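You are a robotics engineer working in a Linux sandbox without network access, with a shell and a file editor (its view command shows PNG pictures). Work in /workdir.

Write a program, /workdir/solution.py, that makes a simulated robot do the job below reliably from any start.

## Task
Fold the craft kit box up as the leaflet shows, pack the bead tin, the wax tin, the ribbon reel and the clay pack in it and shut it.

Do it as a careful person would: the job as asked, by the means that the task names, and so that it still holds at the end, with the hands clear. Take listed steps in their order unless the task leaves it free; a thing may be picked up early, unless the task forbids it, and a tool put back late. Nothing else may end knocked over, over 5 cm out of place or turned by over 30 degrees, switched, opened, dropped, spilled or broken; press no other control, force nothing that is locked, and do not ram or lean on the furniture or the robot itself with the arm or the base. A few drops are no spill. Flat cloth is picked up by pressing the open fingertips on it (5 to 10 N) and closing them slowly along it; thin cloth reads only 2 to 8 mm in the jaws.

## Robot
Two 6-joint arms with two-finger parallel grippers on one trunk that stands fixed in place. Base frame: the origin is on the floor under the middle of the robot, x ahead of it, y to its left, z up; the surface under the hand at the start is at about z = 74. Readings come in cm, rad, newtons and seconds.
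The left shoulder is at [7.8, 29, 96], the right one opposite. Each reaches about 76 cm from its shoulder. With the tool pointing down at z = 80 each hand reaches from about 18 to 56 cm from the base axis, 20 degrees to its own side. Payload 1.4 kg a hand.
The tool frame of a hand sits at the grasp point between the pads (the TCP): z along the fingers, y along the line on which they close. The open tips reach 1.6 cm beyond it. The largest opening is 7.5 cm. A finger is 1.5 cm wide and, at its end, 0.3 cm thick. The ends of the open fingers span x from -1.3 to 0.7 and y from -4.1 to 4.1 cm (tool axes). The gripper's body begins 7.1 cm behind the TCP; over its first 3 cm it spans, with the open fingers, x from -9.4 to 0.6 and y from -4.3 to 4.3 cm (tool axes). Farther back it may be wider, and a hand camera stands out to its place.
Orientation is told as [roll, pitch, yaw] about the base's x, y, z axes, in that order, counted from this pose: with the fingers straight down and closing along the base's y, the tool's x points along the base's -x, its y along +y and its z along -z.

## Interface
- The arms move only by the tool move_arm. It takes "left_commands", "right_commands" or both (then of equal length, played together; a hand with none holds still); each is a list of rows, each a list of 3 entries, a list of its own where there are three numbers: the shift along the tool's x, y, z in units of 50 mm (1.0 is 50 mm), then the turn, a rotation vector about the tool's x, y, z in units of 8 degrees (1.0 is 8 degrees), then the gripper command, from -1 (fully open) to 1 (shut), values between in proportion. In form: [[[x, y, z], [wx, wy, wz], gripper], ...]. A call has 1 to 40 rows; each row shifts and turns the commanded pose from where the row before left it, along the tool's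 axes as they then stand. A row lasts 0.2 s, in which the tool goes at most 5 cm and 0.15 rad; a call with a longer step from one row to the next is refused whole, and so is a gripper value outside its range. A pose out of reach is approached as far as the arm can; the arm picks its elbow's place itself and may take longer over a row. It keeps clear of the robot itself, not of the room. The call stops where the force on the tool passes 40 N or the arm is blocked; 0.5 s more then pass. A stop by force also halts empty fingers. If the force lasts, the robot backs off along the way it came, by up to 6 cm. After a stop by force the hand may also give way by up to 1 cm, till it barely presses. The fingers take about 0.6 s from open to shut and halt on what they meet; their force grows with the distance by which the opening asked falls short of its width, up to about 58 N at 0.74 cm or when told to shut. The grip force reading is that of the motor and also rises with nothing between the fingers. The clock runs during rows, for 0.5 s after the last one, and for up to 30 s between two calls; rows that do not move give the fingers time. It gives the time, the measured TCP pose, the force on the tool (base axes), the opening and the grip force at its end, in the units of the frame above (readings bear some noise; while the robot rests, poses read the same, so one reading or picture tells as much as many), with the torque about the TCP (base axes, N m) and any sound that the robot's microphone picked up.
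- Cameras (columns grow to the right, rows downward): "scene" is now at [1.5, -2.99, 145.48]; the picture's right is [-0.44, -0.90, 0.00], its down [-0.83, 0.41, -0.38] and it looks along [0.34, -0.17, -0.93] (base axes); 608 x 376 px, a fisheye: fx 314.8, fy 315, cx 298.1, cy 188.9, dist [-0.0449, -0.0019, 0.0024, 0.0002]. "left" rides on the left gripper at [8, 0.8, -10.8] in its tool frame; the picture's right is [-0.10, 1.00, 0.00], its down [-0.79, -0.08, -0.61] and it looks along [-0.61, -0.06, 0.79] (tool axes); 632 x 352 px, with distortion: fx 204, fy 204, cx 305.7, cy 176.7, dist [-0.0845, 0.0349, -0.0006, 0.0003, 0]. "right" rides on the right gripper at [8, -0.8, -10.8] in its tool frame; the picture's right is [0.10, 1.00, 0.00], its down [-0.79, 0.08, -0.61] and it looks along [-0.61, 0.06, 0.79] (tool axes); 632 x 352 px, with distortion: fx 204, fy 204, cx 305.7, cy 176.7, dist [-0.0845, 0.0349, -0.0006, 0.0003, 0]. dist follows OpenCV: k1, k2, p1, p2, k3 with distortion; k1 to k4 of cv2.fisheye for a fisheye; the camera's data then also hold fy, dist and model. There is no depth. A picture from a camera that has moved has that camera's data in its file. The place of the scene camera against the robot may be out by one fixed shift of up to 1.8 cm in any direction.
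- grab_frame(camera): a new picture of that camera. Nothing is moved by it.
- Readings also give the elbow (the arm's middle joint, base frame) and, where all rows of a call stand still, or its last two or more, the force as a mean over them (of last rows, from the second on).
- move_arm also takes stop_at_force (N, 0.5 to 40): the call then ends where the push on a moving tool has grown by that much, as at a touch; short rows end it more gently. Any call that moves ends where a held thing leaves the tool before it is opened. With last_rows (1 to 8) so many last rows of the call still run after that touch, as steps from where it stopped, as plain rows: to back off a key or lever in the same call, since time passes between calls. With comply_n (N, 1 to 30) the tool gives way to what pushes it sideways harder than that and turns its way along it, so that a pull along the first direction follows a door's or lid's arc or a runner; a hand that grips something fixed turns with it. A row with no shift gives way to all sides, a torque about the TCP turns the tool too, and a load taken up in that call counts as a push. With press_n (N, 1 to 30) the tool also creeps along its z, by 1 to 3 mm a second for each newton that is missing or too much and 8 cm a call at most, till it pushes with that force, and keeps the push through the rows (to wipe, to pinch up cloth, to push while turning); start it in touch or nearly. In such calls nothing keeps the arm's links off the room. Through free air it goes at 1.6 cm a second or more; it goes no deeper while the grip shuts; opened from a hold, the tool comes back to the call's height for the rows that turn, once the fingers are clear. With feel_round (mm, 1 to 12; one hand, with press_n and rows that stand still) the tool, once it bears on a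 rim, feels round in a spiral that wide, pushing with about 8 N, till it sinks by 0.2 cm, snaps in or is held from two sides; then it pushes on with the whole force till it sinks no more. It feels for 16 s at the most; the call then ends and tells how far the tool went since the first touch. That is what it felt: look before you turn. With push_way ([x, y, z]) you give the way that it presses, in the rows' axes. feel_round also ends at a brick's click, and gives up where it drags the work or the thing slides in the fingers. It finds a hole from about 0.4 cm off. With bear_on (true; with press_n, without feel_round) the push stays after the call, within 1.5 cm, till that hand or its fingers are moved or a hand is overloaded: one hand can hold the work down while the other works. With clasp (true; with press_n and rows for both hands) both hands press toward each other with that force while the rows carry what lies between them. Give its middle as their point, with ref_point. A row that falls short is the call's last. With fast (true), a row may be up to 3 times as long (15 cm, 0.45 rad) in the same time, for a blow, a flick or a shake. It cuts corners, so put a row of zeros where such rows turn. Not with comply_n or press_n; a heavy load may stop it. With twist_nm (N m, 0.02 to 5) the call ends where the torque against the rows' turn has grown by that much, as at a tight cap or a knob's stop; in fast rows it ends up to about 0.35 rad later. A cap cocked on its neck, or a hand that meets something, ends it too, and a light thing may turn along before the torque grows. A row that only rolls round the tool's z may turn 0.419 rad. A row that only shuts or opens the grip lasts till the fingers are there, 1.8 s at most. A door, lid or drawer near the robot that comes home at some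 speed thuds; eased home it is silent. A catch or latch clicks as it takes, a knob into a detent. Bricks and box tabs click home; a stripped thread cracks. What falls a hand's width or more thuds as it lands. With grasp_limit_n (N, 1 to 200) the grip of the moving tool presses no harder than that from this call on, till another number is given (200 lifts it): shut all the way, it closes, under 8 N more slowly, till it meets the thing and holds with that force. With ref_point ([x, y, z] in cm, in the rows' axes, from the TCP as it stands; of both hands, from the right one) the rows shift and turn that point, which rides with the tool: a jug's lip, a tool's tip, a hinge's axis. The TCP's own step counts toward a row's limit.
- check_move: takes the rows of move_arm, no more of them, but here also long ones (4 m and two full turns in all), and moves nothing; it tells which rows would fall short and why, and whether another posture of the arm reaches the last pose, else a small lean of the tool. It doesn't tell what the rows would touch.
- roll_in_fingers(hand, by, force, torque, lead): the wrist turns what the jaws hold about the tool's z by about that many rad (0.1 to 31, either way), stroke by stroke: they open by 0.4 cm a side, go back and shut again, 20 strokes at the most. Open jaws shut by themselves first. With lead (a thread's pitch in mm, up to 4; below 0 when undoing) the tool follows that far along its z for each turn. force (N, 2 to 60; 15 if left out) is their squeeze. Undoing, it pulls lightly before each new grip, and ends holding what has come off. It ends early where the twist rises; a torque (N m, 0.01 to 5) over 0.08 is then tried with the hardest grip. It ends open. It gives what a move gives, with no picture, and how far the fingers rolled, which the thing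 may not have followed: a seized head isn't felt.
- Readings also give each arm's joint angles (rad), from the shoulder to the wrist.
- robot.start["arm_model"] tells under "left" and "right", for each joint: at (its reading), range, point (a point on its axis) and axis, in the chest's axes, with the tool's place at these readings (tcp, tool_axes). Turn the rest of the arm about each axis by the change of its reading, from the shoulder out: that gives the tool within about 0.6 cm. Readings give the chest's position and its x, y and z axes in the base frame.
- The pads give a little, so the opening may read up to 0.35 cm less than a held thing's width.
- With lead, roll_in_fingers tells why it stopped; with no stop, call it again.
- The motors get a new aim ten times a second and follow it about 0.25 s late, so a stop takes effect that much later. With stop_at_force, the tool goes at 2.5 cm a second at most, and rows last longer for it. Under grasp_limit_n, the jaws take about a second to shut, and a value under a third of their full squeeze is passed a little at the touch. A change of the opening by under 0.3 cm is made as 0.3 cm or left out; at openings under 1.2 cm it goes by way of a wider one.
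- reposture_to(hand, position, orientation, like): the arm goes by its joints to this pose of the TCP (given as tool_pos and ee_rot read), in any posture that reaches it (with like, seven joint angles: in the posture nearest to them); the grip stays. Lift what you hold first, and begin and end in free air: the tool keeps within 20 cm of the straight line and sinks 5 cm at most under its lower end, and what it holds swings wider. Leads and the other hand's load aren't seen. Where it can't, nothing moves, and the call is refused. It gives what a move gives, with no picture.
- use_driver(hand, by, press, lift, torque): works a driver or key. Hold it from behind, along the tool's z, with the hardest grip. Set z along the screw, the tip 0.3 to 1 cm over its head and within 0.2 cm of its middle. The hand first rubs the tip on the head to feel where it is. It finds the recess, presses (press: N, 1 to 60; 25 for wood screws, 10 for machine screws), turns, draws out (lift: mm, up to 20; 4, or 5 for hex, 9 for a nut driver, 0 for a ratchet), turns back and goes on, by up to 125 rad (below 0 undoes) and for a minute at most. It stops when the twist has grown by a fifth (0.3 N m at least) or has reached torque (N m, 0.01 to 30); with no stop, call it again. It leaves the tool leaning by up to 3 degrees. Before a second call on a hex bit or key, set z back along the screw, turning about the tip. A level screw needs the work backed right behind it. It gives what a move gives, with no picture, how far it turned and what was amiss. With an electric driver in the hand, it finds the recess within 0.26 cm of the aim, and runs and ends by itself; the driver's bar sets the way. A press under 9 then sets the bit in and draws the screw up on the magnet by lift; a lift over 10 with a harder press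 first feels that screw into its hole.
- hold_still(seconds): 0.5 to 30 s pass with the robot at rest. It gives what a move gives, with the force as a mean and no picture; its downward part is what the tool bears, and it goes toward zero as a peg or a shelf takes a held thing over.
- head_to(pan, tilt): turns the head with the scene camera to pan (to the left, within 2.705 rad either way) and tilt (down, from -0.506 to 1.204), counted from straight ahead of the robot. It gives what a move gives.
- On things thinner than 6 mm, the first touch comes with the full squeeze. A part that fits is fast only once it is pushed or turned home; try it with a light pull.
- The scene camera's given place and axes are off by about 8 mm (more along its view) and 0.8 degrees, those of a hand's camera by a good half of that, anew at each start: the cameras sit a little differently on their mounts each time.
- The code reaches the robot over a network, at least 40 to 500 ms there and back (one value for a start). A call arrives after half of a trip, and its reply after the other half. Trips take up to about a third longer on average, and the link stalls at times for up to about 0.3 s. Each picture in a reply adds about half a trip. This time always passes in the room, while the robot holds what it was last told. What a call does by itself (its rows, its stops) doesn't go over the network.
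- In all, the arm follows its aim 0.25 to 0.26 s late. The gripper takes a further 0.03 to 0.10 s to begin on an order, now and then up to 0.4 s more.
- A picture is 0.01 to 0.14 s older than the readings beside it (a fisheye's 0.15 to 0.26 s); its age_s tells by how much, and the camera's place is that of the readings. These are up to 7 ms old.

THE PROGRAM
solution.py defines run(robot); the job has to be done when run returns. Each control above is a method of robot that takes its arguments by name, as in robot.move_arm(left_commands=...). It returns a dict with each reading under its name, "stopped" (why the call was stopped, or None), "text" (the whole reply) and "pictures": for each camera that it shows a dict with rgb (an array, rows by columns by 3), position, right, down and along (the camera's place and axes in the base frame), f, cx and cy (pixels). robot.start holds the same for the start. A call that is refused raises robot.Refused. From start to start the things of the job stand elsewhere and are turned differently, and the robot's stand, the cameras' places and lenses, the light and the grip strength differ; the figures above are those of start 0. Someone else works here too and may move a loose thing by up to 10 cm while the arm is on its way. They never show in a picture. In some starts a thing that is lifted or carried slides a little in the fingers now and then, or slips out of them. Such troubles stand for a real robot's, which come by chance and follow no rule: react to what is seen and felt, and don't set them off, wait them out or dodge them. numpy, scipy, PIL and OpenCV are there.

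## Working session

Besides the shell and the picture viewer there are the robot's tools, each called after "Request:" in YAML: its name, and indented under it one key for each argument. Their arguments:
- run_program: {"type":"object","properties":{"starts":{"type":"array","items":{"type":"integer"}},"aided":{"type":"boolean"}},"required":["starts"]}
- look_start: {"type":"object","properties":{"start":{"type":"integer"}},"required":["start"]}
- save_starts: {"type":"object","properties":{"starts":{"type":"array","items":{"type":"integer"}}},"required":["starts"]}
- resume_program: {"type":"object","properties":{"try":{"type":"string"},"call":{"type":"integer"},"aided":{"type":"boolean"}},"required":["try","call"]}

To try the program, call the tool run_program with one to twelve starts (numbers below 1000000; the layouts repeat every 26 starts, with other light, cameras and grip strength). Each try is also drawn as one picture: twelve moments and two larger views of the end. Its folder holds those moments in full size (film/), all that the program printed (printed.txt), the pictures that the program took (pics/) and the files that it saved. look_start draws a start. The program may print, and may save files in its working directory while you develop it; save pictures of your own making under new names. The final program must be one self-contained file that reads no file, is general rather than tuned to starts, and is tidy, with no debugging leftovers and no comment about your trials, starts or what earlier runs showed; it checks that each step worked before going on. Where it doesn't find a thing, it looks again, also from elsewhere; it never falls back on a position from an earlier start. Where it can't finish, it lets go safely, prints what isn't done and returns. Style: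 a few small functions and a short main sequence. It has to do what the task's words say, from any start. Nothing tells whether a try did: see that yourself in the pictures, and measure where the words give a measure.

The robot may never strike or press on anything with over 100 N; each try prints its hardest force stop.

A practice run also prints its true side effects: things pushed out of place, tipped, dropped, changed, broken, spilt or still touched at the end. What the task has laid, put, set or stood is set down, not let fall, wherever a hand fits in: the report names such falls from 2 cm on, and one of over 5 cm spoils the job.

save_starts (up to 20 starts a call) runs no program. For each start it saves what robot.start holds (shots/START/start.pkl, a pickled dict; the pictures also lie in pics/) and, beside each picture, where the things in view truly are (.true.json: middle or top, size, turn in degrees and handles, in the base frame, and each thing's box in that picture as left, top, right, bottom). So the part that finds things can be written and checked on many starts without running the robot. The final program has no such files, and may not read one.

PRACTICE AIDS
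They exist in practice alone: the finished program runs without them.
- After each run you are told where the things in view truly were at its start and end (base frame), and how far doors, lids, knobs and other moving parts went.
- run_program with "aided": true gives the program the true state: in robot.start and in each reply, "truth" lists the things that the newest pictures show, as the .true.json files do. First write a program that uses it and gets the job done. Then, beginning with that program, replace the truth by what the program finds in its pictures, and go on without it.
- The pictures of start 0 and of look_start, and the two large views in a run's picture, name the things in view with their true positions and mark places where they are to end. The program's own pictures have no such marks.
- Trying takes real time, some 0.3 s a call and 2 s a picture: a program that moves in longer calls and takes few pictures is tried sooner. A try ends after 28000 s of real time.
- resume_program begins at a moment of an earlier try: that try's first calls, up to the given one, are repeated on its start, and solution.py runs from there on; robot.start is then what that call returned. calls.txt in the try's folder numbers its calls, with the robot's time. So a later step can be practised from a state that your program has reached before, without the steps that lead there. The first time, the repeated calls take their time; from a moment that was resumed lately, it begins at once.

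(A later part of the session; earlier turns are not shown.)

```bash
cd /workdir; cat dev/p1_motion.py dev/p2_model.py
```

```text
"""Folds the craft kit box as its leaflet shows, packs the four supplies in it and shuts it."""
from collections import Counter, namedtuple
from contextlib import contextmanager, suppress
from functools import lru_cache
from itertools import product

import cv2
import numpy as np
from scipy.optimize import least_squares
from scipy.spatial import ConvexHull
from scipy.spatial.transform import Rotation

TABLE = 74.0
DOWN = np.diag([-1.0, 1.0, -1.0])
TIP = np.array([-0.3, 0.0, 1.6])
WRIST = np.array([-4.4, 0.0, -16.63])
UPPER, FORE, LINK, BEND = 26.4, 25.225, 7.4, 0.2402
LOW = np.array([-2.5, -1.5, 0.45, -1.53, 0.05, -2.05])
HIGH = np.array([2.5, 2.03, 3.0, 1.53, 3.09, 2.05])
STIFFNESS = np.array([80.0, 80, 80, 10, 10, 10])
PLAY = np.radians([0.25, 1.15, 0.95, 0.9, 0.6, 0.9])
LEAD = 11.5
MOUNT = 17.5, 88.0
OPEN = 7.5
Z = np.array([0.0, 0.0, 1.0])

# A point of the tool (off) is to be at a place (at), turned as R, with this opening, pushing with this force.
Way = namedtuple('Way', 'at R off width force')


class Failed(Exception):
    """A step could not be done."""


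class Halted(Exception):
    """A move was stopped, or a hand did not get to where it should."""


class Slipped(Halted):
    """A move was stopped because the jaws lost what they bore on."""


# ---------------------------------------------------------------- the arms

def vec(*a):
    return np.array(a, float)


def unit(v):
    return v / (np.linalg.norm(v, axis=-1, keepdims=True) + 1e-9)


def turn(axis, degrees):
    """Rotation matrices about x (0), y (1) or z (2)."""
    a = np.radians(degrees)
    i, j = (axis + 1) % 3, (axis + 2) % 3
    R = np.zeros(np.shape(a) + (3, 3))
    R[..., axis, axis] = 1
    R[..., i, i] = R[..., j, j] = np.cos(a)
    R[..., j, i], R[..., i, j] = np.sin(a), -np.sin(a)
    return R


def apply(R, v):
    return np.einsum('...ij,...j->...i', R, v)


def inverse(side, p, R):
    """Joint angles for TCP poses; side is 1 for the left arm and -1 for the right one."""
    w = p + apply(R, WRIST) - vec(6, 30 * side, 96)
    heading = np.arctan2(w[..., 1], w[..., 0])
    M = turn(2, -np.degrees(heading)) @ R @ DOWN
    pitch = np.arctan2(M[..., 0, 2], M[..., 2, 2])
    r = np.hypot(w[..., 0], w[..., 1]) - 2 + LINK * np.sin(pitch)
    z = w[..., 2] + LINK * np.cos(pitch)
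    c = (r * r + z * z - UPPER ** 2 - FORE ** 2) / (2 * UPPER * FORE)
    elbow = np.arccos(np.clip(c, -1, 1))
    q2 = np.arctan2(r, z) - np.arctan2(FORE * np.sin(elbow), UPPER + FORE * np.cos(elbow))
    q3 = elbow + BEND - np.maximum(c - 1, 0)
    return np.stack([-side * heading, q2, q3, np.pi + pitch - q2 - q3,
                     np.pi / 2 - side * np.arcsin(np.clip(M[..., 1, 2], -1, 1)),
                     side * np.arctan2(M[..., 1, 0], M[..., 1, 1])], -1)


def forward(side, q):
    """TCP place and axes, and a point and the axis of each joint."""
    d = np.degrees(q)
    H = turn(2, -side * d[..., 0])
    A = H @ turn(1, d[..., 1])
    B = A @ turn(1, d[..., 2] - np.degrees(BEND))
    C = H @ turn(1, d[..., 1:4].sum(-1) - 180)
    R = C @ turn(0, side * (d[..., 4] - 90)) @ turn(2, side * d[..., 5]) @ DOWN
    shoulder = vec(6, 30 * side, 96) + 2 * H[..., 0]
    elbow = shoulder + UPPER * A[..., 2]
    knuckle = elbow + FORE * B[..., 2]
    wrist = knuckle - LINK * C[..., 2]
    points = np.stack([shoulder - 2 * H[..., 0], shoulder, elbow, knuckle, wrist, wrist], -2)
    axes = np.stack([-side * H[..., 2], H[..., 1], H[..., 1], H[..., 1], side * C[..., 0], -side * R[..., 2]], -2)
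    return wrist - apply(R, WRIST), R, points, axes


def loaded(side, at, R, off, force):
    """Joint angles of a pose, and the angles to aim at so that the soft arm pushes with a force there."""
    q = inverse(side, at - apply(R, off), R)
    _, _, points, axes = forward(side, q)
    torque = np.einsum('...ij,...j->...i', np.cross(axes, (at[..., None, :] - points) / 100), force)
    return q, q + torque / STIFFNESS


def slack(q):
    """How far the joints are from their ends, in rad."""
    return np.minimum(q - LOW, HIGH - q).min(-1)


def between(a, b, step, n=1):
    """Ways from a to b, a row apart."""
    spin = Rotation.from_matrix(a.R.T @ b.R).as_rotvec()
    span = max(np.linalg.norm(b.at - a.at), np.linalg.norm(spin) * 14, np.linalg.norm(b.force - a.force) / 4)
    n = max(n, int(np.ceil(span / step)))
    mix = lambda x, y, t: x + (y - x) * t
    return [Way(mix(a.at, b.at, t), a.R @ Rotation.from_rotvec(spin * t).as_matrix(), mix(a.off, b.off, t),
                a.width if b.width is None else mix(a.width, b.width, t), mix(a.force, b.force, t)) for t in np.arange(1, n + 1) / n]


class Arm:
    """Turns wanted poses into rows, making up for the softness, the friction and the errors of the joints."""

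    def __init__(self, rig, name):
        self.rig, self.name, self.side = rig, name, 1 if name == 'left' else -1
        self.offsets, self.shift, self.failures = np.zeros(6), np.zeros(3), []
        self.home = Way(vec(29, 28 * self.side, TABLE + 24), DOWN, TIP, OPEN, np.zeros(3))
        self.adopt(self.width())

    def read(self, what):
        return np.array(self.rig.reply[f'{self.name}_{what}'], float)

    def width(self):
        return float(self.read('gripper_width'))

    def reading(self):
        return self.read('tool_pos'), Rotation.from_euler('xyz', self.read('ee_rot')).as_matrix() @ DOWN

    def joints(self):
        return inverse(self.side, *self.reading()) + self.offsets

    def pose(self):
        p, R = forward(self.side, self.joints())[:2]
        return p + self.shift, R

    def point(self, off=TIP):
        p, R = self.pose()
        return p + R @ off

    def miss(self):
        return self.way.at - self.point(self.way.off)

    def balls(self):
        """The arm's balls where it is and where it is aimed."""
        return arm_balls(self.side, np.array([self.joints(), inverse(self.side, *self.aim) + self.offsets]), self.width()) + self.shift

    def solve(self, way):
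        return inverse(self.side, way.at - self.shift - way.R @ way.off, way.R)

    def path(self, ways, step=0.1):
        """Joint angles that lead from the first of these ways through the others."""
        q = np.clip([self.solve(way) for way in ways], LOW + 0.02, HIGH - 0.02)
        return np.vstack([np.linspace(a, b, int(np.abs(b - a).max() / step) + 2)[1:] for a, b in zip(q, q[1:])])

    def ways(self, q, like):
        return [like._replace(at=p + self.shift + R @ like.off, R=R) for p, R in zip(*forward(self.side, q)[:2])]

    def distrust(self, q):
        """The cost of runs of joint angles that come near to postures in which work has failed."""
        return sum(10 * np.exp(-np.sum((q - failure)[..., 1:] ** 2, -1) / 0.06).max(-1) for failure in self.failures)

    def adopt(self, width):
        """Takes the pose that the arm has for the one that is wanted."""
        self.aim, self.q, self.play = self.reading(), self.joints(), np.zeros(6)
        self.way = Way(self.point(), self.pose()[1], TIP, width, np.zeros(3))

    def anchor(self):
        """Makes the commanded pose a known one again."""
        before = self.aim, self.q, self.play, self.way
        self.adopt(self.way.width)
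        try:
            self.rig.call('reposture_to', hand=self.name, position=self.read('tool_pos').tolist(), orientation=self.read('ee_rot').tolist())
        except self.rig.robot.Refused:
            self.aim, self.q, self.play, self.way = before

    def here(self, goal):
        """The present way, told for the same point of the tool as the goal."""
        return self.way._replace(at=self.way.at + self.way.R @ (goal.off - self.way.off), off=goal.off)

    def rows(self, goal, step, n=1):
        rows = []
        for way in between(self.here(goal), goal, step, n):
            q, aim = loaded(self.side, way.at - self.shift, way.R, way.off, way.force)
            aim = q + (aim - q) * LEAD / max(LEAD, np.linalg.norm(np.diff(forward(self.side, np.array([q, aim]))[0], axis=0)))
            self.play = np.clip(self.play + (q - self.q) / 0.008, -1, 1)
            self.q, self.way = q, way
            rows += self.reach(*forward(self.side, np.clip(aim + PLAY * self.play - self.offsets, LOW, HIGH))[:2], way.width)
        return rows

    def reach(self, p, R, width):
        p0, R0 = self.aim
        spin = Rotation.from_matrix(R0.T @ R).as_rotvec()
        n = int(max(np.linalg.norm(p - p0) / 4.9, np.linalg.norm(spin) / 0.147)) + 1
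        self.aim = p, R
        return [[((R0 @ Rotation.from_rotvec(spin * i / n).as_matrix()).T @ (p - p0) / n / 5).tolist(),
                 (spin / n / np.radians(8)).tolist(), float(np.clip(1 - 2 * width / OPEN, -1, 1))] for i in range(n)]

    def go(self, *ways, **options):
        self.rig.play({self: ways}, **options)

    def insist(self, most=12):
        """Pushes harder till the tool is at its place."""
        _, _, points, axes = forward(self.side, self.q)
        J = np.cross(axes, (self.way.at - points) / 100)
        for _ in range(3):
            if np.linalg.norm(self.miss()) > 0.5:
                force = self.way.force + np.linalg.solve(100 * J.T @ (J / STIFFNESS[:, None]) + 0.1 * np.eye(3), self.miss())
                self.go(self.way._replace(force=force * min(1, most / np.linalg.norm(force))))

    def descend(self, goal):
        """Goes down to a way, making up for what the hand is off sideways a little above it."""
        start = self.here(goal).at
        self.go(goal._replace(at=goal.at + (start - goal.at) * 2.6 / (start - goal.at)[2], force=np.zeros(3)), step=1.3)
        self.go(goal._replace(at=goal.at + self.miss() * (1, 1, 0)))

    def grip(self, width, limit=200, still=1):
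        self.go(self.way._replace(width=width), step=9, still=still, grasp_limit_n=limit)


class Rig:
    def __init__(self, robot):
        self.robot, self.reply, self.clicks = robot, robot.start, 0
        self.arms = self.left, self.right = Arm(self, 'left'), Arm(self, 'right')

    def call(self, control, **arguments):
        """A stop takes the aims of both arms back to where they are."""
        self.reply = getattr(self.robot, control)(**arguments)
        for arm in self.arms * bool(self.reply['stopped']):
            arm.aim = arm.reading()
        self.clicks += self.reply['text'].lower().count('click')
        return self.reply

    def other(self, arm):
        return self.right if arm is self.left else self.left

    def play(self, moves, step=1.0, still=0, **options):
        """Plays the arms' lists of ways side by side, way for way."""
        rows = {arm: [] for arm in moves}
        rest = lambda part, n: [[[0, 0, 0], [0, 0, 0], part[-1][2]]] * n
        for ways in zip(*moves.values()):
            n = max(len(between(arm.here(way), way, step)) for arm, way in zip(moves, ways))
            for arm, way in zip(moves, ways):
                rows[arm] += arm.rows(way, step, n)
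            length = max(map(len, rows.values()))
            for part in rows.values():
                part += rest(part, length - len(part))
        for i in range(0, length + still, 40):
            commands = {arm.name + '_commands': (part + rest(part, still))[i:i + 40] for arm, part in rows.items()}
            reply = self.call('move_arm', **commands, **options)
            if reply['stopped'] or 'out of reach' in reply['text']:
                for arm in moves:
                    arm.adopt(arm.way.width)
                why = reply['stopped'] or 'a pose is out of reach'
                raise Slipped(why) if 'left the tool' in why else Halted(why)
        if any(np.linalg.norm(arm.miss()) > 4.2 for arm in moves):
            raise Halted('a hand has strayed')

    def picture(self, camera):
        return self.robot.grab_frame(camera=camera)['pictures'][camera]


# ---------------------------------------------------------------- the box

CARD = 0.3


def across(points):
    """A panel that is the same on both sides of the blank's middle line."""
    return points + [(u, -v) for u, v in reversed(points)]


# The flat blank: u runs from the front to the lid, v to the left. Each panel: parent, point and axis of its crease, outline.
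PANELS = {
    'base': (None, None, None, across([(-7.65, 8.65), (7.65, 8.65)])),
    'front': ('base', (-7.65, 0), (0, 1), across([(-12.45, 8.75), (-7.65, 8.75)])),
    'top': ('front', (-12.45, 0), (0, 1), across([(-13.14, 8.4), (-12.45, 8.4)])),
    'inner': ('top', (-13.14, 0), (0, 1), across([(-17.7, 8.35), (-13.14, 8.35)])),
    'back': ('base', (7.65, 0), (0, -1), across([(7.65, 8.6), (12.45, 8.6)])),
    'lid': ('back', (12.45, 0), (0, -1), across([(12.45, 8.2), (26.75, 8.2)])),
    'tuck': ('lid', (26.75, 0), (0, -1), across([(26.75, 7.5), (30.8, 6.5)])),
}
for s, name in ((1, 'left'), (-1, 'right')):
    for part, parent, point, axis, outline in (
            ('side', 'base', (0, 8.65), (s, 0), [(-7.32, 8.65), (7.32, 8.65), (7.32, 13.45), (-7.32, 13.45)]),
            ('front ear', name + ' side', (-7.32, 0), (0, 1), [(-7.32, 8.9), (-7.32, 13.35), (-12.2, 13.35), (-13.15, 12.4), (-13.15, 8.9)]),
            ('back ear', name + ' side', (7.32, 0), (0, -1), [(7.32, 8.9), (7.32, 13.35), (11.8, 13.35), (12.7, 12.4), (12.7, 8.9)]),
            ('wing', 'lid', (0, 8.2), (s, 0), [(12.8, 8.2), (14.5, 10.3), (16, 11.5), (17.8, 12.1), (25.1, 12.1), (26.2, 8.2)])):
        PANELS[f'{name} {part}'] = (parent, (point[0], s * point[1]), axis, [(u, s * v) for u, v in outline])


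def edge_points():
    """Points along the edges of the flat panels, with the edge's direction and the panel's number."""
    rows = []
    for n, (_, _, _, outline) in enumerate(PANELS.values()):
        corners = np.pad(outline, ((0, 0), (0, 1)))
        for a, b in zip(corners, np.roll(corners, -1, 0)):
            count = max(int(np.linalg.norm(b - a) / 0.55), 1)
            rows += [(*(a + (b - a) * (i + 0.5) / count), *unit(b - a), n) for i in range(count)]
    rows = np.array(rows)
    return rows[:, :3], rows[:, 3:6], rows[:, 6].astype(int)


def lineage(panel):
    return [panel] + lineage(PANELS[panel][0]) if panel else []


SIDES = {1: 'left side', -1: 'right side'}
WALLS = [panel for panel in PANELS if panel != 'base']
EDGES, SPARSE = edge_points(), 7
MIDDLES = np.array([[*np.mean(outline, 0), 0] for _, _, _, outline in PANELS.values()])
HINGES = np.array([[(*(point or (0, 0)), 0), (*(axis or (0, 0)), 0)] for _, point, axis, _ in PANELS.values()])
MOVED_BY = np.array([[hinge in lineage(panel) for hinge in PANELS] for panel in PANELS])


class Box:
    """Where the box is, how far each crease is folded, and how far its front is tipped up while the lid stays put; in degrees."""

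    def __init__(self, x, y, yaw, angles=(), tilt=0.0):
        self.x, self.y, self.yaw, self.tilt = x, y, yaw, tilt
        self.R = turn(2, yaw) @ turn(1, tilt)
        self.origin = vec(x, y, TABLE) + (turn(2, yaw) - self.R) @ vec(7.65, 0, 0)
        self.angles = {**dict.fromkeys(PANELS, 0.0), **dict(angles)}

    def folded(self, tilt=None, **angles):
        return Box(self.x, self.y, self.yaw, {**self.angles, **angles}, self.tilt if tilt is None else tilt)

    def moved(self, x=0.0, y=0.0, yaw=0.0):
        return Box(x, y, yaw, self.angles, self.tilt)

    def changed(self, by):
        return Box(*(getattr(self, k) + by.get(k, 0) for k in ('x', 'y', 'yaw')),
                   {k: a + by.get(k, 0) for k, a in self.angles.items()}, self.tilt + by.get('tilt', 0))

    def rests(self):
        """Once its back is creased, the box rests either on its base or on its lid."""
        slope = self.tilt + self.angles['back']
        return [dict(tilt=0, back=slope), dict(tilt=slope, back=0)] if 15 < slope < 45 else [{}]

    def frame(self, panel):
        """Turn and shift that take a panel from the flat blank to its place, in the box's axes."""
        parent, point, axis, _ = PANELS[panel]
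        if parent is None:
            return np.eye(3), vec(0, 0, CARD / 2)
        R, t = self.frame(parent)
        fold, point = turn(int(axis[0] == 0), sum(axis) * (self.angles[panel] + self.tilt * (panel == 'back'))), vec(*point, 0)
        return R @ fold, t + R @ (point - fold @ point)

    def on(self, panel, u, v, w=0.0):
        R, t = self.frame(panel)
        return R @ vec(u, v, w) + t

    def world(self, p):
        return self.origin + np.asarray(p) @ self.R.T

    def local(self, p):
        return (p - self.origin) @ self.R

    def frames(self):
        """The turns and shifts of all panels in the base frame."""
        R, t = zip(*map(self.frame, PANELS))
        return self.R @ np.array(R), self.world(t)

    def rim(self):
        """Points along the edges of all panels, in the base frame."""
        R, t = self.frames()
        points, _, panel = (part[::SPARSE] for part in EDGES)
        return apply(R[panel], points) + t[panel]

    def distance(self, points, panels=PANELS):
        """How far points are from the nearest of these panels."""
        points, least = self.local(points), np.inf
        for panel in panels:
            R, t = self.frame(panel)
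            outline = np.pad(PANELS[panel][3], ((0, 0), (0, 1)))
            p = (points - t) @ R
            least = np.minimum(least, np.linalg.norm(p - np.clip(p, outline.min(0), outline.max(0)), axis=-1))
        return least - CARD / 2

    def way(self, at, R, width=None, force=(0, 0, 0), off=TIP):
        """A way given in the box's axes."""
        return Way(self.world(at), self.R @ R @ DOWN, off, width, self.R @ vec(*force))


def finger(width, side):
    """The end of one finger in the tool's frame."""
    return TIP + vec(0, side * width / 2, 0)


# Balls that fill the hand, in the tool's frame: x, y, z, radius, and the way that the ball goes as the jaws open.
HAND = np.array([(x, y, -7, 1.9, 0) for x in (-7.5, -4.4, -1.3) for y in (-2.5, 0, 2.5)]
                + [(-4.4, 0, z, 3.2, 0) for z in (-11, -14, -17)] + [(x, 0, -12, r, 0) for x, r in ((1, 1.6), (4, 1.8), (8.7, 2.9))]
                + [(x, s * r, z, r, s) for s in (-1, 1) for x, z, r in (
                    (-0.2, 0.9, 0.4), (-0.2, -1, 0.55), (-1.9, -1, 0.55), (-0.5, -3.3, 1), (-3.4, -3.3, 1), (-1, -5, 1.4), (-5.5, -5, 1.4))])
FINGER_BALL = 15
RADII = np.concatenate([HAND[:, 3], (3.7, 4.5, 4.7, 3.7, 3.5, 3.3, 5, 6.3, 5.8, 4.5)])


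def hand_balls(p, R, width):
    local = HAND[:, :3] + np.multiply.outer(width, HAND[:, 4:] * (0, 0.5, 0))
    return p[..., None, :] + local @ np.swapaxes(R, -1, -2)


def arm_balls(side, q, width):
    """The middles of the balls that fill the hand and the arm at these joint angles."""
    p, R, joints, axes = forward(side, q)
    shoulder, elbow, knuckle, wrist = (joints[..., i:i + 1, :] for i in (1, 2, 3, 4))
    return np.concatenate([hand_balls(p, R, width), wrist + 6.6 * side * axes[..., 4:5, :], (wrist + knuckle) / 2]
                          + [knuckle + (elbow - knuckle) * t for t in (0, 0.2, 0.4, 0.6, 0.8, 1)]
                          + [elbow + (shoulder - elbow) * t for t in (0.25, 0.5)], -2)


def apart(a, b):
    """The least distance between the balls of two arms."""
    return (np.linalg.norm(a[..., :, None, :] - b[..., None, :, :], axis=-1) - RADII[:, None] - RADII).min()
```

```bash
cd /workdir; cat dev/p3_vision.py dev/p5_3front.py
```

```text
# ---------------------------------------------------------------- seeing

FINGER_ENDS = np.array([[0.68, -3.93, 1.6], [0.68, 3.93, 1.6]])
UNKNOWNS = ['x', 'y', 'yaw', 'tilt', *PANELS]
CAMERAS = {name: slice(len(UNKNOWNS) + 9 * i, len(UNKNOWNS) + 9 * i + 9) for i, name in enumerate(('scene', 'left', 'right'))}
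FIRST_DOUBT = np.array([1.05, 1.05, 4] + [0.1] * (len(UNKNOWNS) - 3) + [0.8, 0.8, 0.8, 0.01, 0.01, 0.01, 1, 1, 1]
                       + [0.8, 1.1, 1.1, 1.8, 1.6, 3, 0.3, 0.3, 0.3] * 2)


class View:
    """A picture, the axes about which its camera may be turned amiss, and the balls of the arms that hide things in it."""

    def __init__(self, camera, picture, pivots, axes, balls):
        self.camera, self.picture, self.pivots, self.turns, self.balls = camera, picture, pivots, axes, balls
        self.rgb = picture['rgb'].astype(np.float32)
        logs = np.log(cv2.GaussianBlur(self.rgb, (0, 0), 0.7) + 25)
        pink = logs[..., 0] + logs[..., 2] - 2 * logs[..., 1]
        black, white = (cv2.morphologyEx(mask.astype(np.uint8), cv2.MORPH_OPEN, np.ones((4, 4)))
                        for mask in ((self.rgb.max(-1) < 75) & (pink < 0.15), self.rgb.min(-1) > 243))
        self.maps = np.dstack([np.clip(pink, -0.2, 0.4), logs.mean(-1), 1 - cv2.dilate(black, np.ones((5, 5))), 1 - white]).astype(np.float32)
        self.correct(np.zeros(9))

    def correct(self, error):
        """Sets the camera's pose from its errors: six turns in degrees and a shift."""
        self.eye, self.axes = self.picture['position'], np.array([self.picture[k] for k in ('right', 'down', 'along')]).T
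        for pivot, R in zip(self.pivots[::-1], Rotation.from_rotvec(self.turns * np.radians(error[:6, None])).as_matrix()[::-1]):
            self.eye, self.axes = pivot + R @ (self.eye - pivot), R @ self.axes
        self.eye = self.eye + error[6:]
        return self

    def pixels(self, points):
        x, y, z = np.moveaxis((points - self.eye) @ self.axes, -1, 0)
        r, k = np.hypot(x, y) + 1e-9, self.picture['dist']
        if self.picture['model'] == 'radial':
            a = np.minimum(r / np.maximum(z, 1e-3), 3)
            bent = a * (1 + a * a * (k[0] + a * a * k[1]))
        else:
            a = np.arctan2(r, z)
            bent = a * np.polyval([*k[::-1], 1], a * a)
        return np.stack([self.picture['f'] * bent * x / r + self.picture['cx'], self.picture['fy'] * bent * y / r + self.picture['cy']], -1)

    def sample(self, points, maps):
        return cv2.remap(maps, self.pixels(points).astype(np.float32), None, cv2.INTER_LINEAR)

    def clear(self, points):
        """Which points neither an arm nor the arms' mount hides."""
        rays, far = unit(points - self.eye), np.linalg.norm(points - self.eye, axis=-1)
        ahead = np.clip(rays @ (self.balls - self.eye).T, 0, far[:, None])
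        gaps = np.linalg.norm(self.eye + ahead[..., None] * rays[:, None] - self.balls, axis=-1)
        radii = np.tile(RADII, 2) + 0.4
        behind = self.eye[0] + rays[:, 0] * (MOUNT[1] - self.eye[2]) / np.minimum(rays[:, 2], -1e-3) < MOUNT[0]
        return (gaps > radii)[:, np.linalg.norm(self.balls - self.eye, axis=-1) > 7.5].all(1) & ~(behind & (self.eye[2] > MOUNT[1]))

    def unhidden(self, *things, margin=1.2):
        """1 in the pixels that show neither an arm nor one of these sets of points."""
        mask = np.ones(self.rgb.shape[:2], np.float32)
        sizes = self.picture['f'] * (np.tile(RADII, 2) + margin) / np.linalg.norm(self.balls - self.eye, axis=-1)
        for (x, y), size in zip(self.pixels(self.balls).astype(int).tolist(), sizes):
            if size < 65:
                cv2.circle(mask, (x, y), int(size), 0, -1)
        for points in things:
            cv2.fillConvexPoly(mask, cv2.convexHull(self.pixels(points).astype(np.int32)), 0)
        return mask

    def pinkness(self, white=0.0):
        """Above 0 on the card, below 0 on bright things of other colours, 0 where the picture tells nothing."""
        pink, lit, tinted = (self.maps[..., i] for i in (0, 2, 3))
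        return np.tanh((pink - float(np.median(pink[lit * tinted > 0])) - 0.1) / 0.1) * lit * tinted + white * (1 - tinted)


def finger_ends(view, p, R):
    """The pixels of the ends of the open fingers, where both stand out against a bright ground."""
    found = []
    for x, y in np.round(view.pixels(p + FINGER_ENDS @ R.T)).astype(int):
        patch = cv2.resize(view.rgb[y - 22:y + 30, x - 24:x + 24, 0], None, fx=4, fy=4, interpolation=cv2.INTER_CUBIC)
        dark, bright = np.percentile(patch[-30:], 10), np.percentile(patch[:100], 30)
        _, labels, stats, _ = cv2.connectedComponentsWithStats((patch < 0.55 * dark + 0.45 * bright).astype(np.uint8))
        if bright < dark + 40 or len(stats) < 2:
            return None
        rows, columns = np.nonzero(labels == 1 + stats[1:, 4].argmax())
        top = rows < rows.min() + 8
        if rows.min() < 16 or np.ptp(columns[top]) > 32:
            return None
        found.append(vec(x - 24, y - 22) + (vec(columns[top].mean(), rows.min()) - 1.5) / 4)
    return np.array(found)


def locate(layers, inside, outside, ranges, steps, allowed=lambda poses: True):
    """The x, y and yaw within the ranges at which a pattern stands out most, and by how much.

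    layers are (view, map) pairs; the maps are to be high at the points inside and low at those outside."""
    points = np.vstack([inside, outside])
    weights = np.concatenate([np.full(len(inside), 1 / len(inside)), np.full(len(outside), -1 / len(outside))])

    def score(poses):
        placed = points @ turn(2, -poses[:, 2]) + np.pad(poses[:, None, :2], ((0, 0), (0, 0), (0, 1)))
        return sum(view.sample(placed, image) for view, image in layers) @ weights * allowed(poses)

    poses = np.array(list(product(*(np.arange(low, high + 1e-6, step) for (low, high), step in zip(ranges, steps)))))
    around = np.array(list(product((-1, 0, 1), repeat=3))) * np.multiply(steps, np.ptp(ranges, axis=1) > 0)
    for shrink in (2, 4, 8, 16, 32):
        scores = np.concatenate([score(part) for part in np.array_split(poses, len(poses) // 2000 + 1)])
        best = poses[np.argsort(-scores)[:12]]
        poses = np.unique((best[:, None] + around / shrink).reshape(-1, 3), axis=0)
    return best[0], scores.max()


def first_hits(frames, eye, rays):
    """The panel that each ray meets first (or -1), and how far off."""
    depth = np.full((len(PANELS), len(rays)), np.inf)
    for n, (R, t, (_, _, _, outline)) in enumerate(zip(*frames, PANELS.values())):
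        start, way = (eye - t) @ R, rays @ R
        far = (np.sign(start[2]) * CARD / 2 - start[2]) / (way[:, 2] + 1e-9)
        corners = np.array(outline)
        edges, to = np.roll(corners, -1, 0) - corners, (start[:2] + far[:, None] * way[:, :2])[:, None] - corners
        sides = edges[:, 0] * to[..., 1] - edges[:, 1] * to[..., 0]
        depth[n] = np.where(((sides > 0).all(1) | (sides < 0).all(1)) & (far > 0), far, np.inf)
    return np.where(np.isfinite(depth.min(0)), depth.argmin(0), -1), depth.min(0)


def seen_edges(frames, view):
    """The edge points in view: place, a pixel's step out of the panel, panel, and whether the background lies beyond."""
    points, along, panel = EDGES
    R, t = frames[0][panel], frames[1][panel]
    normal = R[..., 2] * np.sign(np.sum((view.eye - t) * R[..., 2], -1))[:, None]
    outward = apply(R, points - MIDDLES[panel])
    points = apply(R, points) + t + normal * CARD / 2
    ray, far = unit(points - view.eye), np.linalg.norm(points - view.eye, axis=-1)
    out = unit(np.cross(ray, apply(R, along)))
    out *= np.sign(np.sum(out * outward, -1))[:, None]
    inner, _ = first_hits(frames, view.eye, unit(points - 0.06 * out - view.eye))
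    outer, beyond = first_hits(frames, view.eye, unit(points + 0.45 * out - view.eye))
    flush = (np.abs(np.sum(frames[0][outer][..., 2] * normal, -1)) > 0.93) & (beyond < far + 1.2)
    keep = (inner == panel) & ((outer < 0) | ~flush & (beyond > far - 0.6)) & view.clear(points)
    return points[keep], out[keep] * far[keep, None] / view.picture['f'], panel[keep], outer[keep] < 0


def edge_offsets(view, points, out, rim, scale):
    """How many pixels farther out the picture shows each edge, how sure and how sharp that is, and whether it can tell."""
    reach = int(2 * scale.max()) + 1
    offsets = np.arange(-reach - 1, reach + 2.0)
    profile = np.moveaxis(view.sample(points[:, None] + out[:, None] * np.arange(-reach - 1, reach + 4.0)[:, None], view.maps), -1, 0)
    (pink, light, lit), tinted = profile[:3, :, :-2], profile[3, :, 4:]
    usual = np.interp(light[:, 1:-1], (5.25, 5.55), (0.2, 0.08))
    fade, shade = np.tanh(np.maximum(pink[:, :-2] - pink[:, 2:], 0) / usual), np.abs(light[:, :-2] - light[:, 2:])
    strength = np.where(rim[:, None], fade, 0.5 * np.tanh(fade + 3 * shade))
    known, offsets = lit[:, :-2] * lit[:, 2:] * tinted, offsets[1:-1]
    weights = strength ** 2 * known * np.exp(-0.5 * (offsets / scale[:, None]) ** 2)
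    total = weights.sum(1) + 1e-6
    miss = weights @ offsets / total
    return miss, total / (total + 0.1), np.sum(weights * (offsets - miss[:, None]) ** 2, 1) / total, known[:, reach]


Fit = namedtuple('Fit', 'support share box errors doubt')
Belief = namedtuple('Belief', 'support seen box errors doubt')


def fit(start, errors, doubt, view):
    """Moves the box, its creases and the camera onto the picture's edges, each as far as the doubt about it allows."""
    box, change, prior, own = start, np.zeros(len(doubt)), np.linalg.inv(doubt), CAMERAS[view.camera]
    least = np.full(len(doubt), -np.inf)
    least[3:len(UNKNOWNS)] = [-(30 if 'ear' in name else 2) - angle for name, angle in {'tilt': start.tilt, **start.angles}.items()]
    for narrowing in (1.6, 1.6, 1.1, 0.8, 0.55, 0.4, 0.28, 0.2, 0.12, 0.06, 0):
        R, t = frames = box.frames()
        points, out, panel, rim = seen_edges(frames, view.correct((errors + change)[own]))
        if len(points) < 10:
            return Fit(0, 0, start, errors, doubt)
        pull = out / np.sum(out ** 2, -1)[:, None]
        spin = lambda axis, about: np.radians(np.sum(np.cross(axis, points[:, None] - about) * pull[:, None], -1))
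        J = np.zeros((len(points), len(doubt)))
        J[:, :len(UNKNOWNS)] = np.hstack([pull[:, :2], spin(Z, vec(box.x, box.y, 0)),
                                          spin(box.R[:, 1], box.world(vec(7.65, 0, 0))) * ~MOVED_BY[panel, list(PANELS).index('back'), None],
                                          spin(apply(R, HINGES[:, 1]), apply(R, HINGES[:, 0]) + t) * MOVED_BY[panel]])
        J[:, own] = -np.hstack([spin(view.turns, view.pivots), pull])
        scale = np.clip(narrowing * np.sqrt(np.sum(J @ doubt * J, 1)), 1.5, 24)
        miss, sure, blur, known = edge_offsets(view, points, out, rim, scale)
        weight = trust = sure * np.where(rim, 1, np.clip((10 - scale) / 6, 0, 1)) / (2 + blur + 0.3 * scale ** 2) / 2
        for _ in range(3):
            H = J.T @ (J * weight[:, None]) + prior
            step = np.linalg.solve(H, J.T @ (weight * miss) - prior @ change)
            weight = trust / (1 + ((miss - J @ step) / (0.5 * scale + 0.5)) ** 2)
        change = np.maximum(change + step, least)
        box = start.changed(dict(zip(UNKNOWNS, change)))
    pixels = view.pixels(points)
    crowd = np.exp(-np.sum((pixels[:, None] - pixels) ** 2, -1) / 18).sum(1)
    support = known / crowd @ (sure - np.where(rim, 0.45, 0.3)) - 0.25 * change @ prior @ change
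    return Fit(support, known @ (sure > 0.5) / max(known.sum(), 30), box, errors + change, np.linalg.inv(H))


def find_box(scene, box):
    """Looks for the box, folded as it is, all over the table."""
    points, out, _, rim = seen_edges(box.moved().frames(), Overhead(scene.picture))
    points, out = points[rim][::4], unit(out[rim][::4])
    place, _ = locate([(scene, scene.pinkness())], np.vstack([points - 1.2 * out, points - 3.5 * out]), points + 1.5 * out,
                      [(18, 62), (-10, 38), (box.yaw - 120, box.yaw + 130)], (2, 2, 10))
    return box.moved(*place)


def follow(box, errors, doubt, views):
    """Fits a guess to one view after the other, to the whole scene first if the place is in doubt."""
    support = seen = 0
    for view in sorted(views, key=lambda view: (view.camera == 'scene') != (doubt[0, 0] > 1)):
        drift = np.zeros(len(doubt))
        drift[CAMERAS[view.camera]] = (view.camera != 'scene') * vec(0.03, 0.03, 0.03, 0.2, 0.2, 0.2, 0.12, 0.12, 0.12)
        found = fit(box, errors, doubt + np.diag(drift ** 2), view)
        support += found.support
        if found.share > 0.55 and found.support > 5:
            seen, (box, errors, doubt) = seen + 1, found[2:]
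    return Belief(support, seen, box, errors, doubt)


class Sight:
    """What is believed of the box and of the errors of the arms and the cameras, with the doubt about it all."""

    def __init__(self, rig):
        self.rig, self.box, self.guesses, self.fingers = rig, Box(0, 0, 0), ({},), {'left': [], 'right': []}
        self.errors, self.doubt = np.zeros(len(FIRST_DOUBT)), np.diag(FIRST_DOUBT ** 2)

    def view(self, camera):
        picture = self.rig.picture(camera)
        balls = np.vstack([arm.balls()[0] for arm in self.rig.arms])
        if camera == 'scene':
            view = View(camera, picture, np.tile(picture['position'], (6, 1)), np.tile(np.eye(3), (2, 1)), balls)
        else:
            arm = getattr(self.rig, camera)
            view = View(camera, picture, *forward(arm.side, inverse(arm.side, *arm.reading()))[2:], balls)
            self.remount(view, arm)
        return view.correct(self.errors[CAMERAS[camera]])

    def remount(self, view, arm):
        """Shifts a hand camera on its mount so that it sees the fingers' ends where they are."""
        (p, R), seen = arm.reading(), self.fingers[arm.name]
        ends = finger_ends(view, p, R) if arm.width() > OPEN - 0.06 else None
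        if ends is not None:
            seen.append(ends)
        if seen:
            shift = least_squares(lambda m: (view.pixels(p + (FINGER_ENDS - m) @ R.T) - np.median(seen, 0)).ravel(), np.zeros(3)).x
            view.picture = {**view.picture, 'position': view.picture['position'] + R @ shift}

    def expect(self, box=None, guesses=({},), place=0.0, **doubts):
        """Sets what the next look starts from: guesses at the angles, and more doubt about the place (cm) and the named angles."""
        doubts = {'x': place, 'y': place, 'yaw': 4 * place, **doubts}
        self.box, self.guesses = box or self.box, guesses
        self.doubt = self.doubt + np.diag(np.square([doubts.get(name, 0) for name in UNKNOWNS] + [0] * 27))

    def weigh(self, box, errors, doubt, views):
        return max((follow(box.folded(**guess), errors, doubt, views) for guess in self.guesses), key=lambda belief: belief.support)

    def afresh(self, scene, views):
        """What the views tell without what is believed of the box's place and of these cameras."""
        kept = np.arange(len(self.errors)) >= 3
        for view in views:
            kept[CAMERAS[view.camera]] = view is scene
        return self.weigh(find_box(scene, self.box), self.errors * kept, self.doubt * np.outer(kept, kept) + np.diag(FIRST_DOUBT ** 2 * ~kept), views)

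    def update(self, views):
        """Takes the guess that the views support most, and begins afresh if one of them disagrees; tells whether the box was seen."""
        belief = self.weigh(self.box, self.errors, self.doubt, views)
        for scene in [view for view in views if view.camera == 'scene' and belief.seen < len(views)]:
            other = self.afresh(scene.correct(self.errors[CAMERAS['scene']]), views)
            if other.seen > belief.seen and other.support > belief.support + 8:
                belief = other
        if belief.seen:
            (box, self.errors, self.doubt), self.guesses = belief[2:], ({},)
            self.box = box.folded(tilt=0) if box.tilt < box.angles['back'] + 8 else box.folded(back=0)
        for arm in self.rig.arms:
            error = self.errors[CAMERAS[arm.name]]
            arm.offsets, arm.shift = np.radians(error[:6]), error[6:]
        for view in views:
            view.correct(self.errors[CAMERAS[view.camera]])
        return belief.seen > 0


class Overhead:
    """A view from far above."""

    def __init__(self, picture):
        self.eye, self.picture, self.clear = vec(0, 0, 900), picture, lambda points: True


# ---------------------------------------------------------------- the front: wall, top and inner wall

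TILT = 18
CHAIN = 'front', 'top', 'inner'
# The box's tilt, the three creases, where the finger bears on the inner wall, the share of the hand's lean, its opening, its push and lift.
RAISE = [(18, -3, 5, 4, 17.7, 1, 0, 1.5, 1), (18, 12, 5, 4, 17.7, 1, 0, 1.5, 1.2), (18, 28, 5, 4, 17.7, 1, 0, 1.5, 1),
         (14, 44, 5, 4, 17.7, 1, 0, 1.5, 0.5), (9, 58, 5, 4, 17.7, 1, 0, 1.5, 0), (0, 75, 8, 5, 16.2, 1, 0, 2, 0)]
ROLL = [(0, 91, 10, 8, 16.4, 1, 0, 3, 0), (0, 91, 30, 8, 16.4, 1, 3, 4, 0), (0, 91, 50, 8, 16.4, 1, 6, 4, 0), (0, 91, 70, 8, 16.4, 1, 6.5, 4, 0),
        (0, 91, 88, 8, 16.4, 0.8, 6, 4, 0), (0, 91, 92, 28, 16.4, 0.5, 4.4, 5, 0), (0, 91, 92, 50, 16.3, 0.3, 3.4, 5, 0)]
# The creases as they may come to rest.
SPRUNG = [dict(zip(CHAIN, angles)) for angles in ((0, 0, 0), (25, 5, 5), (50, 10, 3), (52, 45, 2), (18, 50, 30), (52, 57, 36), (90, 80, 100))]


class Roller:
    """Jaws across the front: one finger lifts the three panels by their edge and rolls them over the ears.

    If they are curled from an earlier try, the other finger lifts the front wall."""

    def __init__(self, box, flip, v, slant, lean):
        self.box, self.flip, self.v, self.slant, self.lean = box, flip, v, slant, lean
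        self.now = np.array([box.angles[panel] for panel in CHAIN])
        self.curled = self.now[1:].sum() > 68

    def hand(self, lean):
        return turn(1, -lean) @ turn(0, self.slant) @ turn(2, 90 * self.flip)

    def bearing(self, tilt, front, top, inner, r, share, width, push, lift):
        angles = np.maximum((front, top, inner), self.now - 4)
        shape = self.box.folded(tilt, **dict(zip(CHAIN, angles)))
        off = vec(-0.6, -0.8 * self.flip, -0.5) if r > 17 else finger(width, -self.flip)
        return shape.way(shape.on('inner', -r, self.v, -CARD / 2), self.hand(share * self.lean + tilt), width,
                         shape.frame('inner')[0] @ vec(lift, 0, push), off)

    def propping(self, front, r, lean, width, push):
        shape = self.box.folded(front=front)
        return shape.way(shape.on('front', -r, self.v, -CARD / 2), self.hand(lean), width, (push, 0, 0), finger(width, self.flip))

    def raising(self):
        """The box's tilts and the hand's ways while the front comes up."""
        front = self.now[0]
        if self.curled:
            steps = (-0.3, 0), (0.3, 2), (0.7, 3), (1, 4)
            tilts, ways = [0] * 4, [self.propping(max(front + (91 - front) * t, 10), 11.3, 48, OPEN, push) for t, push in steps]
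        else:
            rows = RAISE if front < 25 else [(0, a, 0, 0, *RAISE[4][4:]) for a in np.linspace(front, max(front, 62), 3)] + RAISE[5:]
            tilts, ways = [row[0] for row in rows], [self.bearing(*row) for row in rows]
        back, under = (2.5, 0) if self.curled else (4.2, 2)
        lead = [ways[0]._replace(at=ways[0].at + self.box.R @ vec(-u, 0, z), force=np.zeros(3)) for u, z in ((back, 6), (back, -under), (0.5, -under))]
        return tilts, lead + ways

    def rolling(self):
        ways = [self.bearing(*row) for row in ROLL]
        return [self.propping(91, 11.3, 45, 5.2, 4), self.propping(91, 10.2, 26, 4.7, 4)] + ways[-2:] if self.curled else ways

    def astride(self, lean, width, z=1.8, push=0):
        return self.box.way(vec(-7.8 + width / 2, self.v, z), self.hand(lean), width, (0, 0, -push))


def rollers(box):
    options = []
    for flip, v, slant, lean in product((1, -1), (0, -3, 3), range(-30, 41, 10), (30, 20)):
        roller = Roller(box, flip, v, slant, lean)
        ways = roller.raising()[1] + roller.rolling() + [roller.astride(-4, 1)]
        options.append((abs(v) + (30 - lean) / 2 + abs(slant - 15 * flip) / 5, ways, (flip, v, slant, lean)))
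    return Moves(options)


def raise_front(job, holder, worker, roller):
    """One hand tips the box's front up, so that the other gets under the edge, and then holds the box down."""
    grip, (tilts, ways) = holder.way._replace(force=np.zeros(3)), roller.raising()
    held = [carried(grip, roller.box, roller.box.folded(tilt)) for tilt in tilts]
    holder.go(grip, held[0])
    worker.go(*ways[:3])
    job.rig.play({holder: held, worker: ways[3:]}, step=0.7)
    holder.go(grip._replace(force=-18 * Z))
    job.sight.expect(guesses=[dict(front=88 if roller.curled else 70, top=roller.now[1] + 6), {}], place=0.7, front=8, top=5, inner=5)
    job.look(worker, holder)
    if job.box.angles['front'] < 40:
        raise Halted('the front has not come up')
    roller.box = roller.box.moved(job.box.x, job.box.y, job.box.yaw)


@contextmanager
def held_by(holder):
    """A panel that springs out of the jaws stops both hands; the holder then presses down again, and the work goes on."""
    try:
        yield
    except Slipped:
        holder.go(holder.way)


def roll_over(holder, arm, roller):
    extra = np.zeros(3)
    for way in roller.rolling():
        with held_by(holder):
            arm.go(way._replace(force=way.force + 0.7 * extra), grasp_limit_n=20)
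            arm.insist()
            extra = arm.way.force - way.force


def lock(holder, arm, roller):
    """Squeezes the double wall and rocks it, till the tabs ride over the floor into their slots."""
    for _ in range(3):
        with held_by(holder):
            arm.go(roller.astride(6, min(arm.way.width, 3.4), 1.2), roller.astride(6, 2.2, 1.2), still=2, grasp_limit_n=200)
            break
    if arm.width() > 3:
        raise Halted('the inner wall has not come down')
    for lean in (12, 15, 18):
        arm.go(roller.astride(6, 1.8)._replace(width=0), still=2, grasp_limit_n=200)
        arm.go(roller.astride(lean, 1.5)._replace(width=0), step=0.5)
        arm.go(roller.astride(-4, 1.1, push=4)._replace(width=0), step=0.5)
        if arm.width() < 1.05:
            break


def right_side_wall(job, s, arm):
    """Pinches a side upright, where the crease's friction then keeps it, so that its ears stand level."""
    plan = wall_grips(job.box.moved(), [s], (-3, 0, 3), (-4,)).best([arm], [job.box], job.room)
    if plan.cost < 100:
        job.take(plan)
        job.let_go(arm)


def roll_front(job):
    if job.box.angles['front'] < 25:
        fold_ears(job)
    shape = job.box.moved()
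    passed = [shape.folded(front=91, top=top, inner=8) for top in (10, 30, 50, 70)]
    hold, roll = job.arrange(rollers(shape), helper=wall_grips(shape, SIDES, (2, 3.5, 5), (0,), 18, [(0, [TILT])], passed))
    right_side_wall(job, -hold.notes[0], roll.arm)
    job.take(hold)
    job.approach(roll, alone=False)
    roller = Roller(job.box, *roll.notes)
    try:
        raise_front(job, hold.arm, roll.arm, roller)
        roll_over(hold.arm, roll.arm, roller)
        lock(hold.arm, roll.arm, roller)
    finally:
        job.sight.expect(guesses=SPRUNG, place=1, front=8, top=10, inner=10)
    job.let_go(roll.arm)
    job.let_go(hold.arm)


def presses(u):
    """Shut fingers press down at the height of the walls."""
    return Moves([(abs(v) / 2 + abs(pitch) / 4 + abs(askew) / 8,
                   [Box(0, 0, 0).way(vec(u, v, z), pose(pitch, yaw=flip, heading=askew), 0, (0, 0, -push))
                    for z, push in ((10, 0), (6.5, 0), (5.1, 18), (6, 0), (10, 0))], None)
                  for v, pitch, flip, askew in product((0, -4, 4), (-15, 0, 15), (0, 180), range(-45, 46, 15))])


def press(job, plan, **expected):
    ways = job.approach(plan)
    job.sight.expect(place=0.4, **expected)
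    plan.arm.go(*ways[:3], still=3)
    plan.arm.go(*ways[3:], step=2)


def seat_tabs(job):
    """Presses on the top of the double wall, so that the tabs click home."""
    job.overfolds['top'] += 1
    press(job, *job.arrange(presses(-7.1)), guesses=SPRUNG[-2:], front=3, top=5, inner=5)


def fold_front(job):
    up = lambda: job.box.angles['front'] > 80
    job.complete('the front wall is not locked', lambda: up() and (job.rig.clicks > 1 or job.overfolds['top'] > 2),
                 lambda: seat_tabs(job) if up() else roll_front(job), 8)
```

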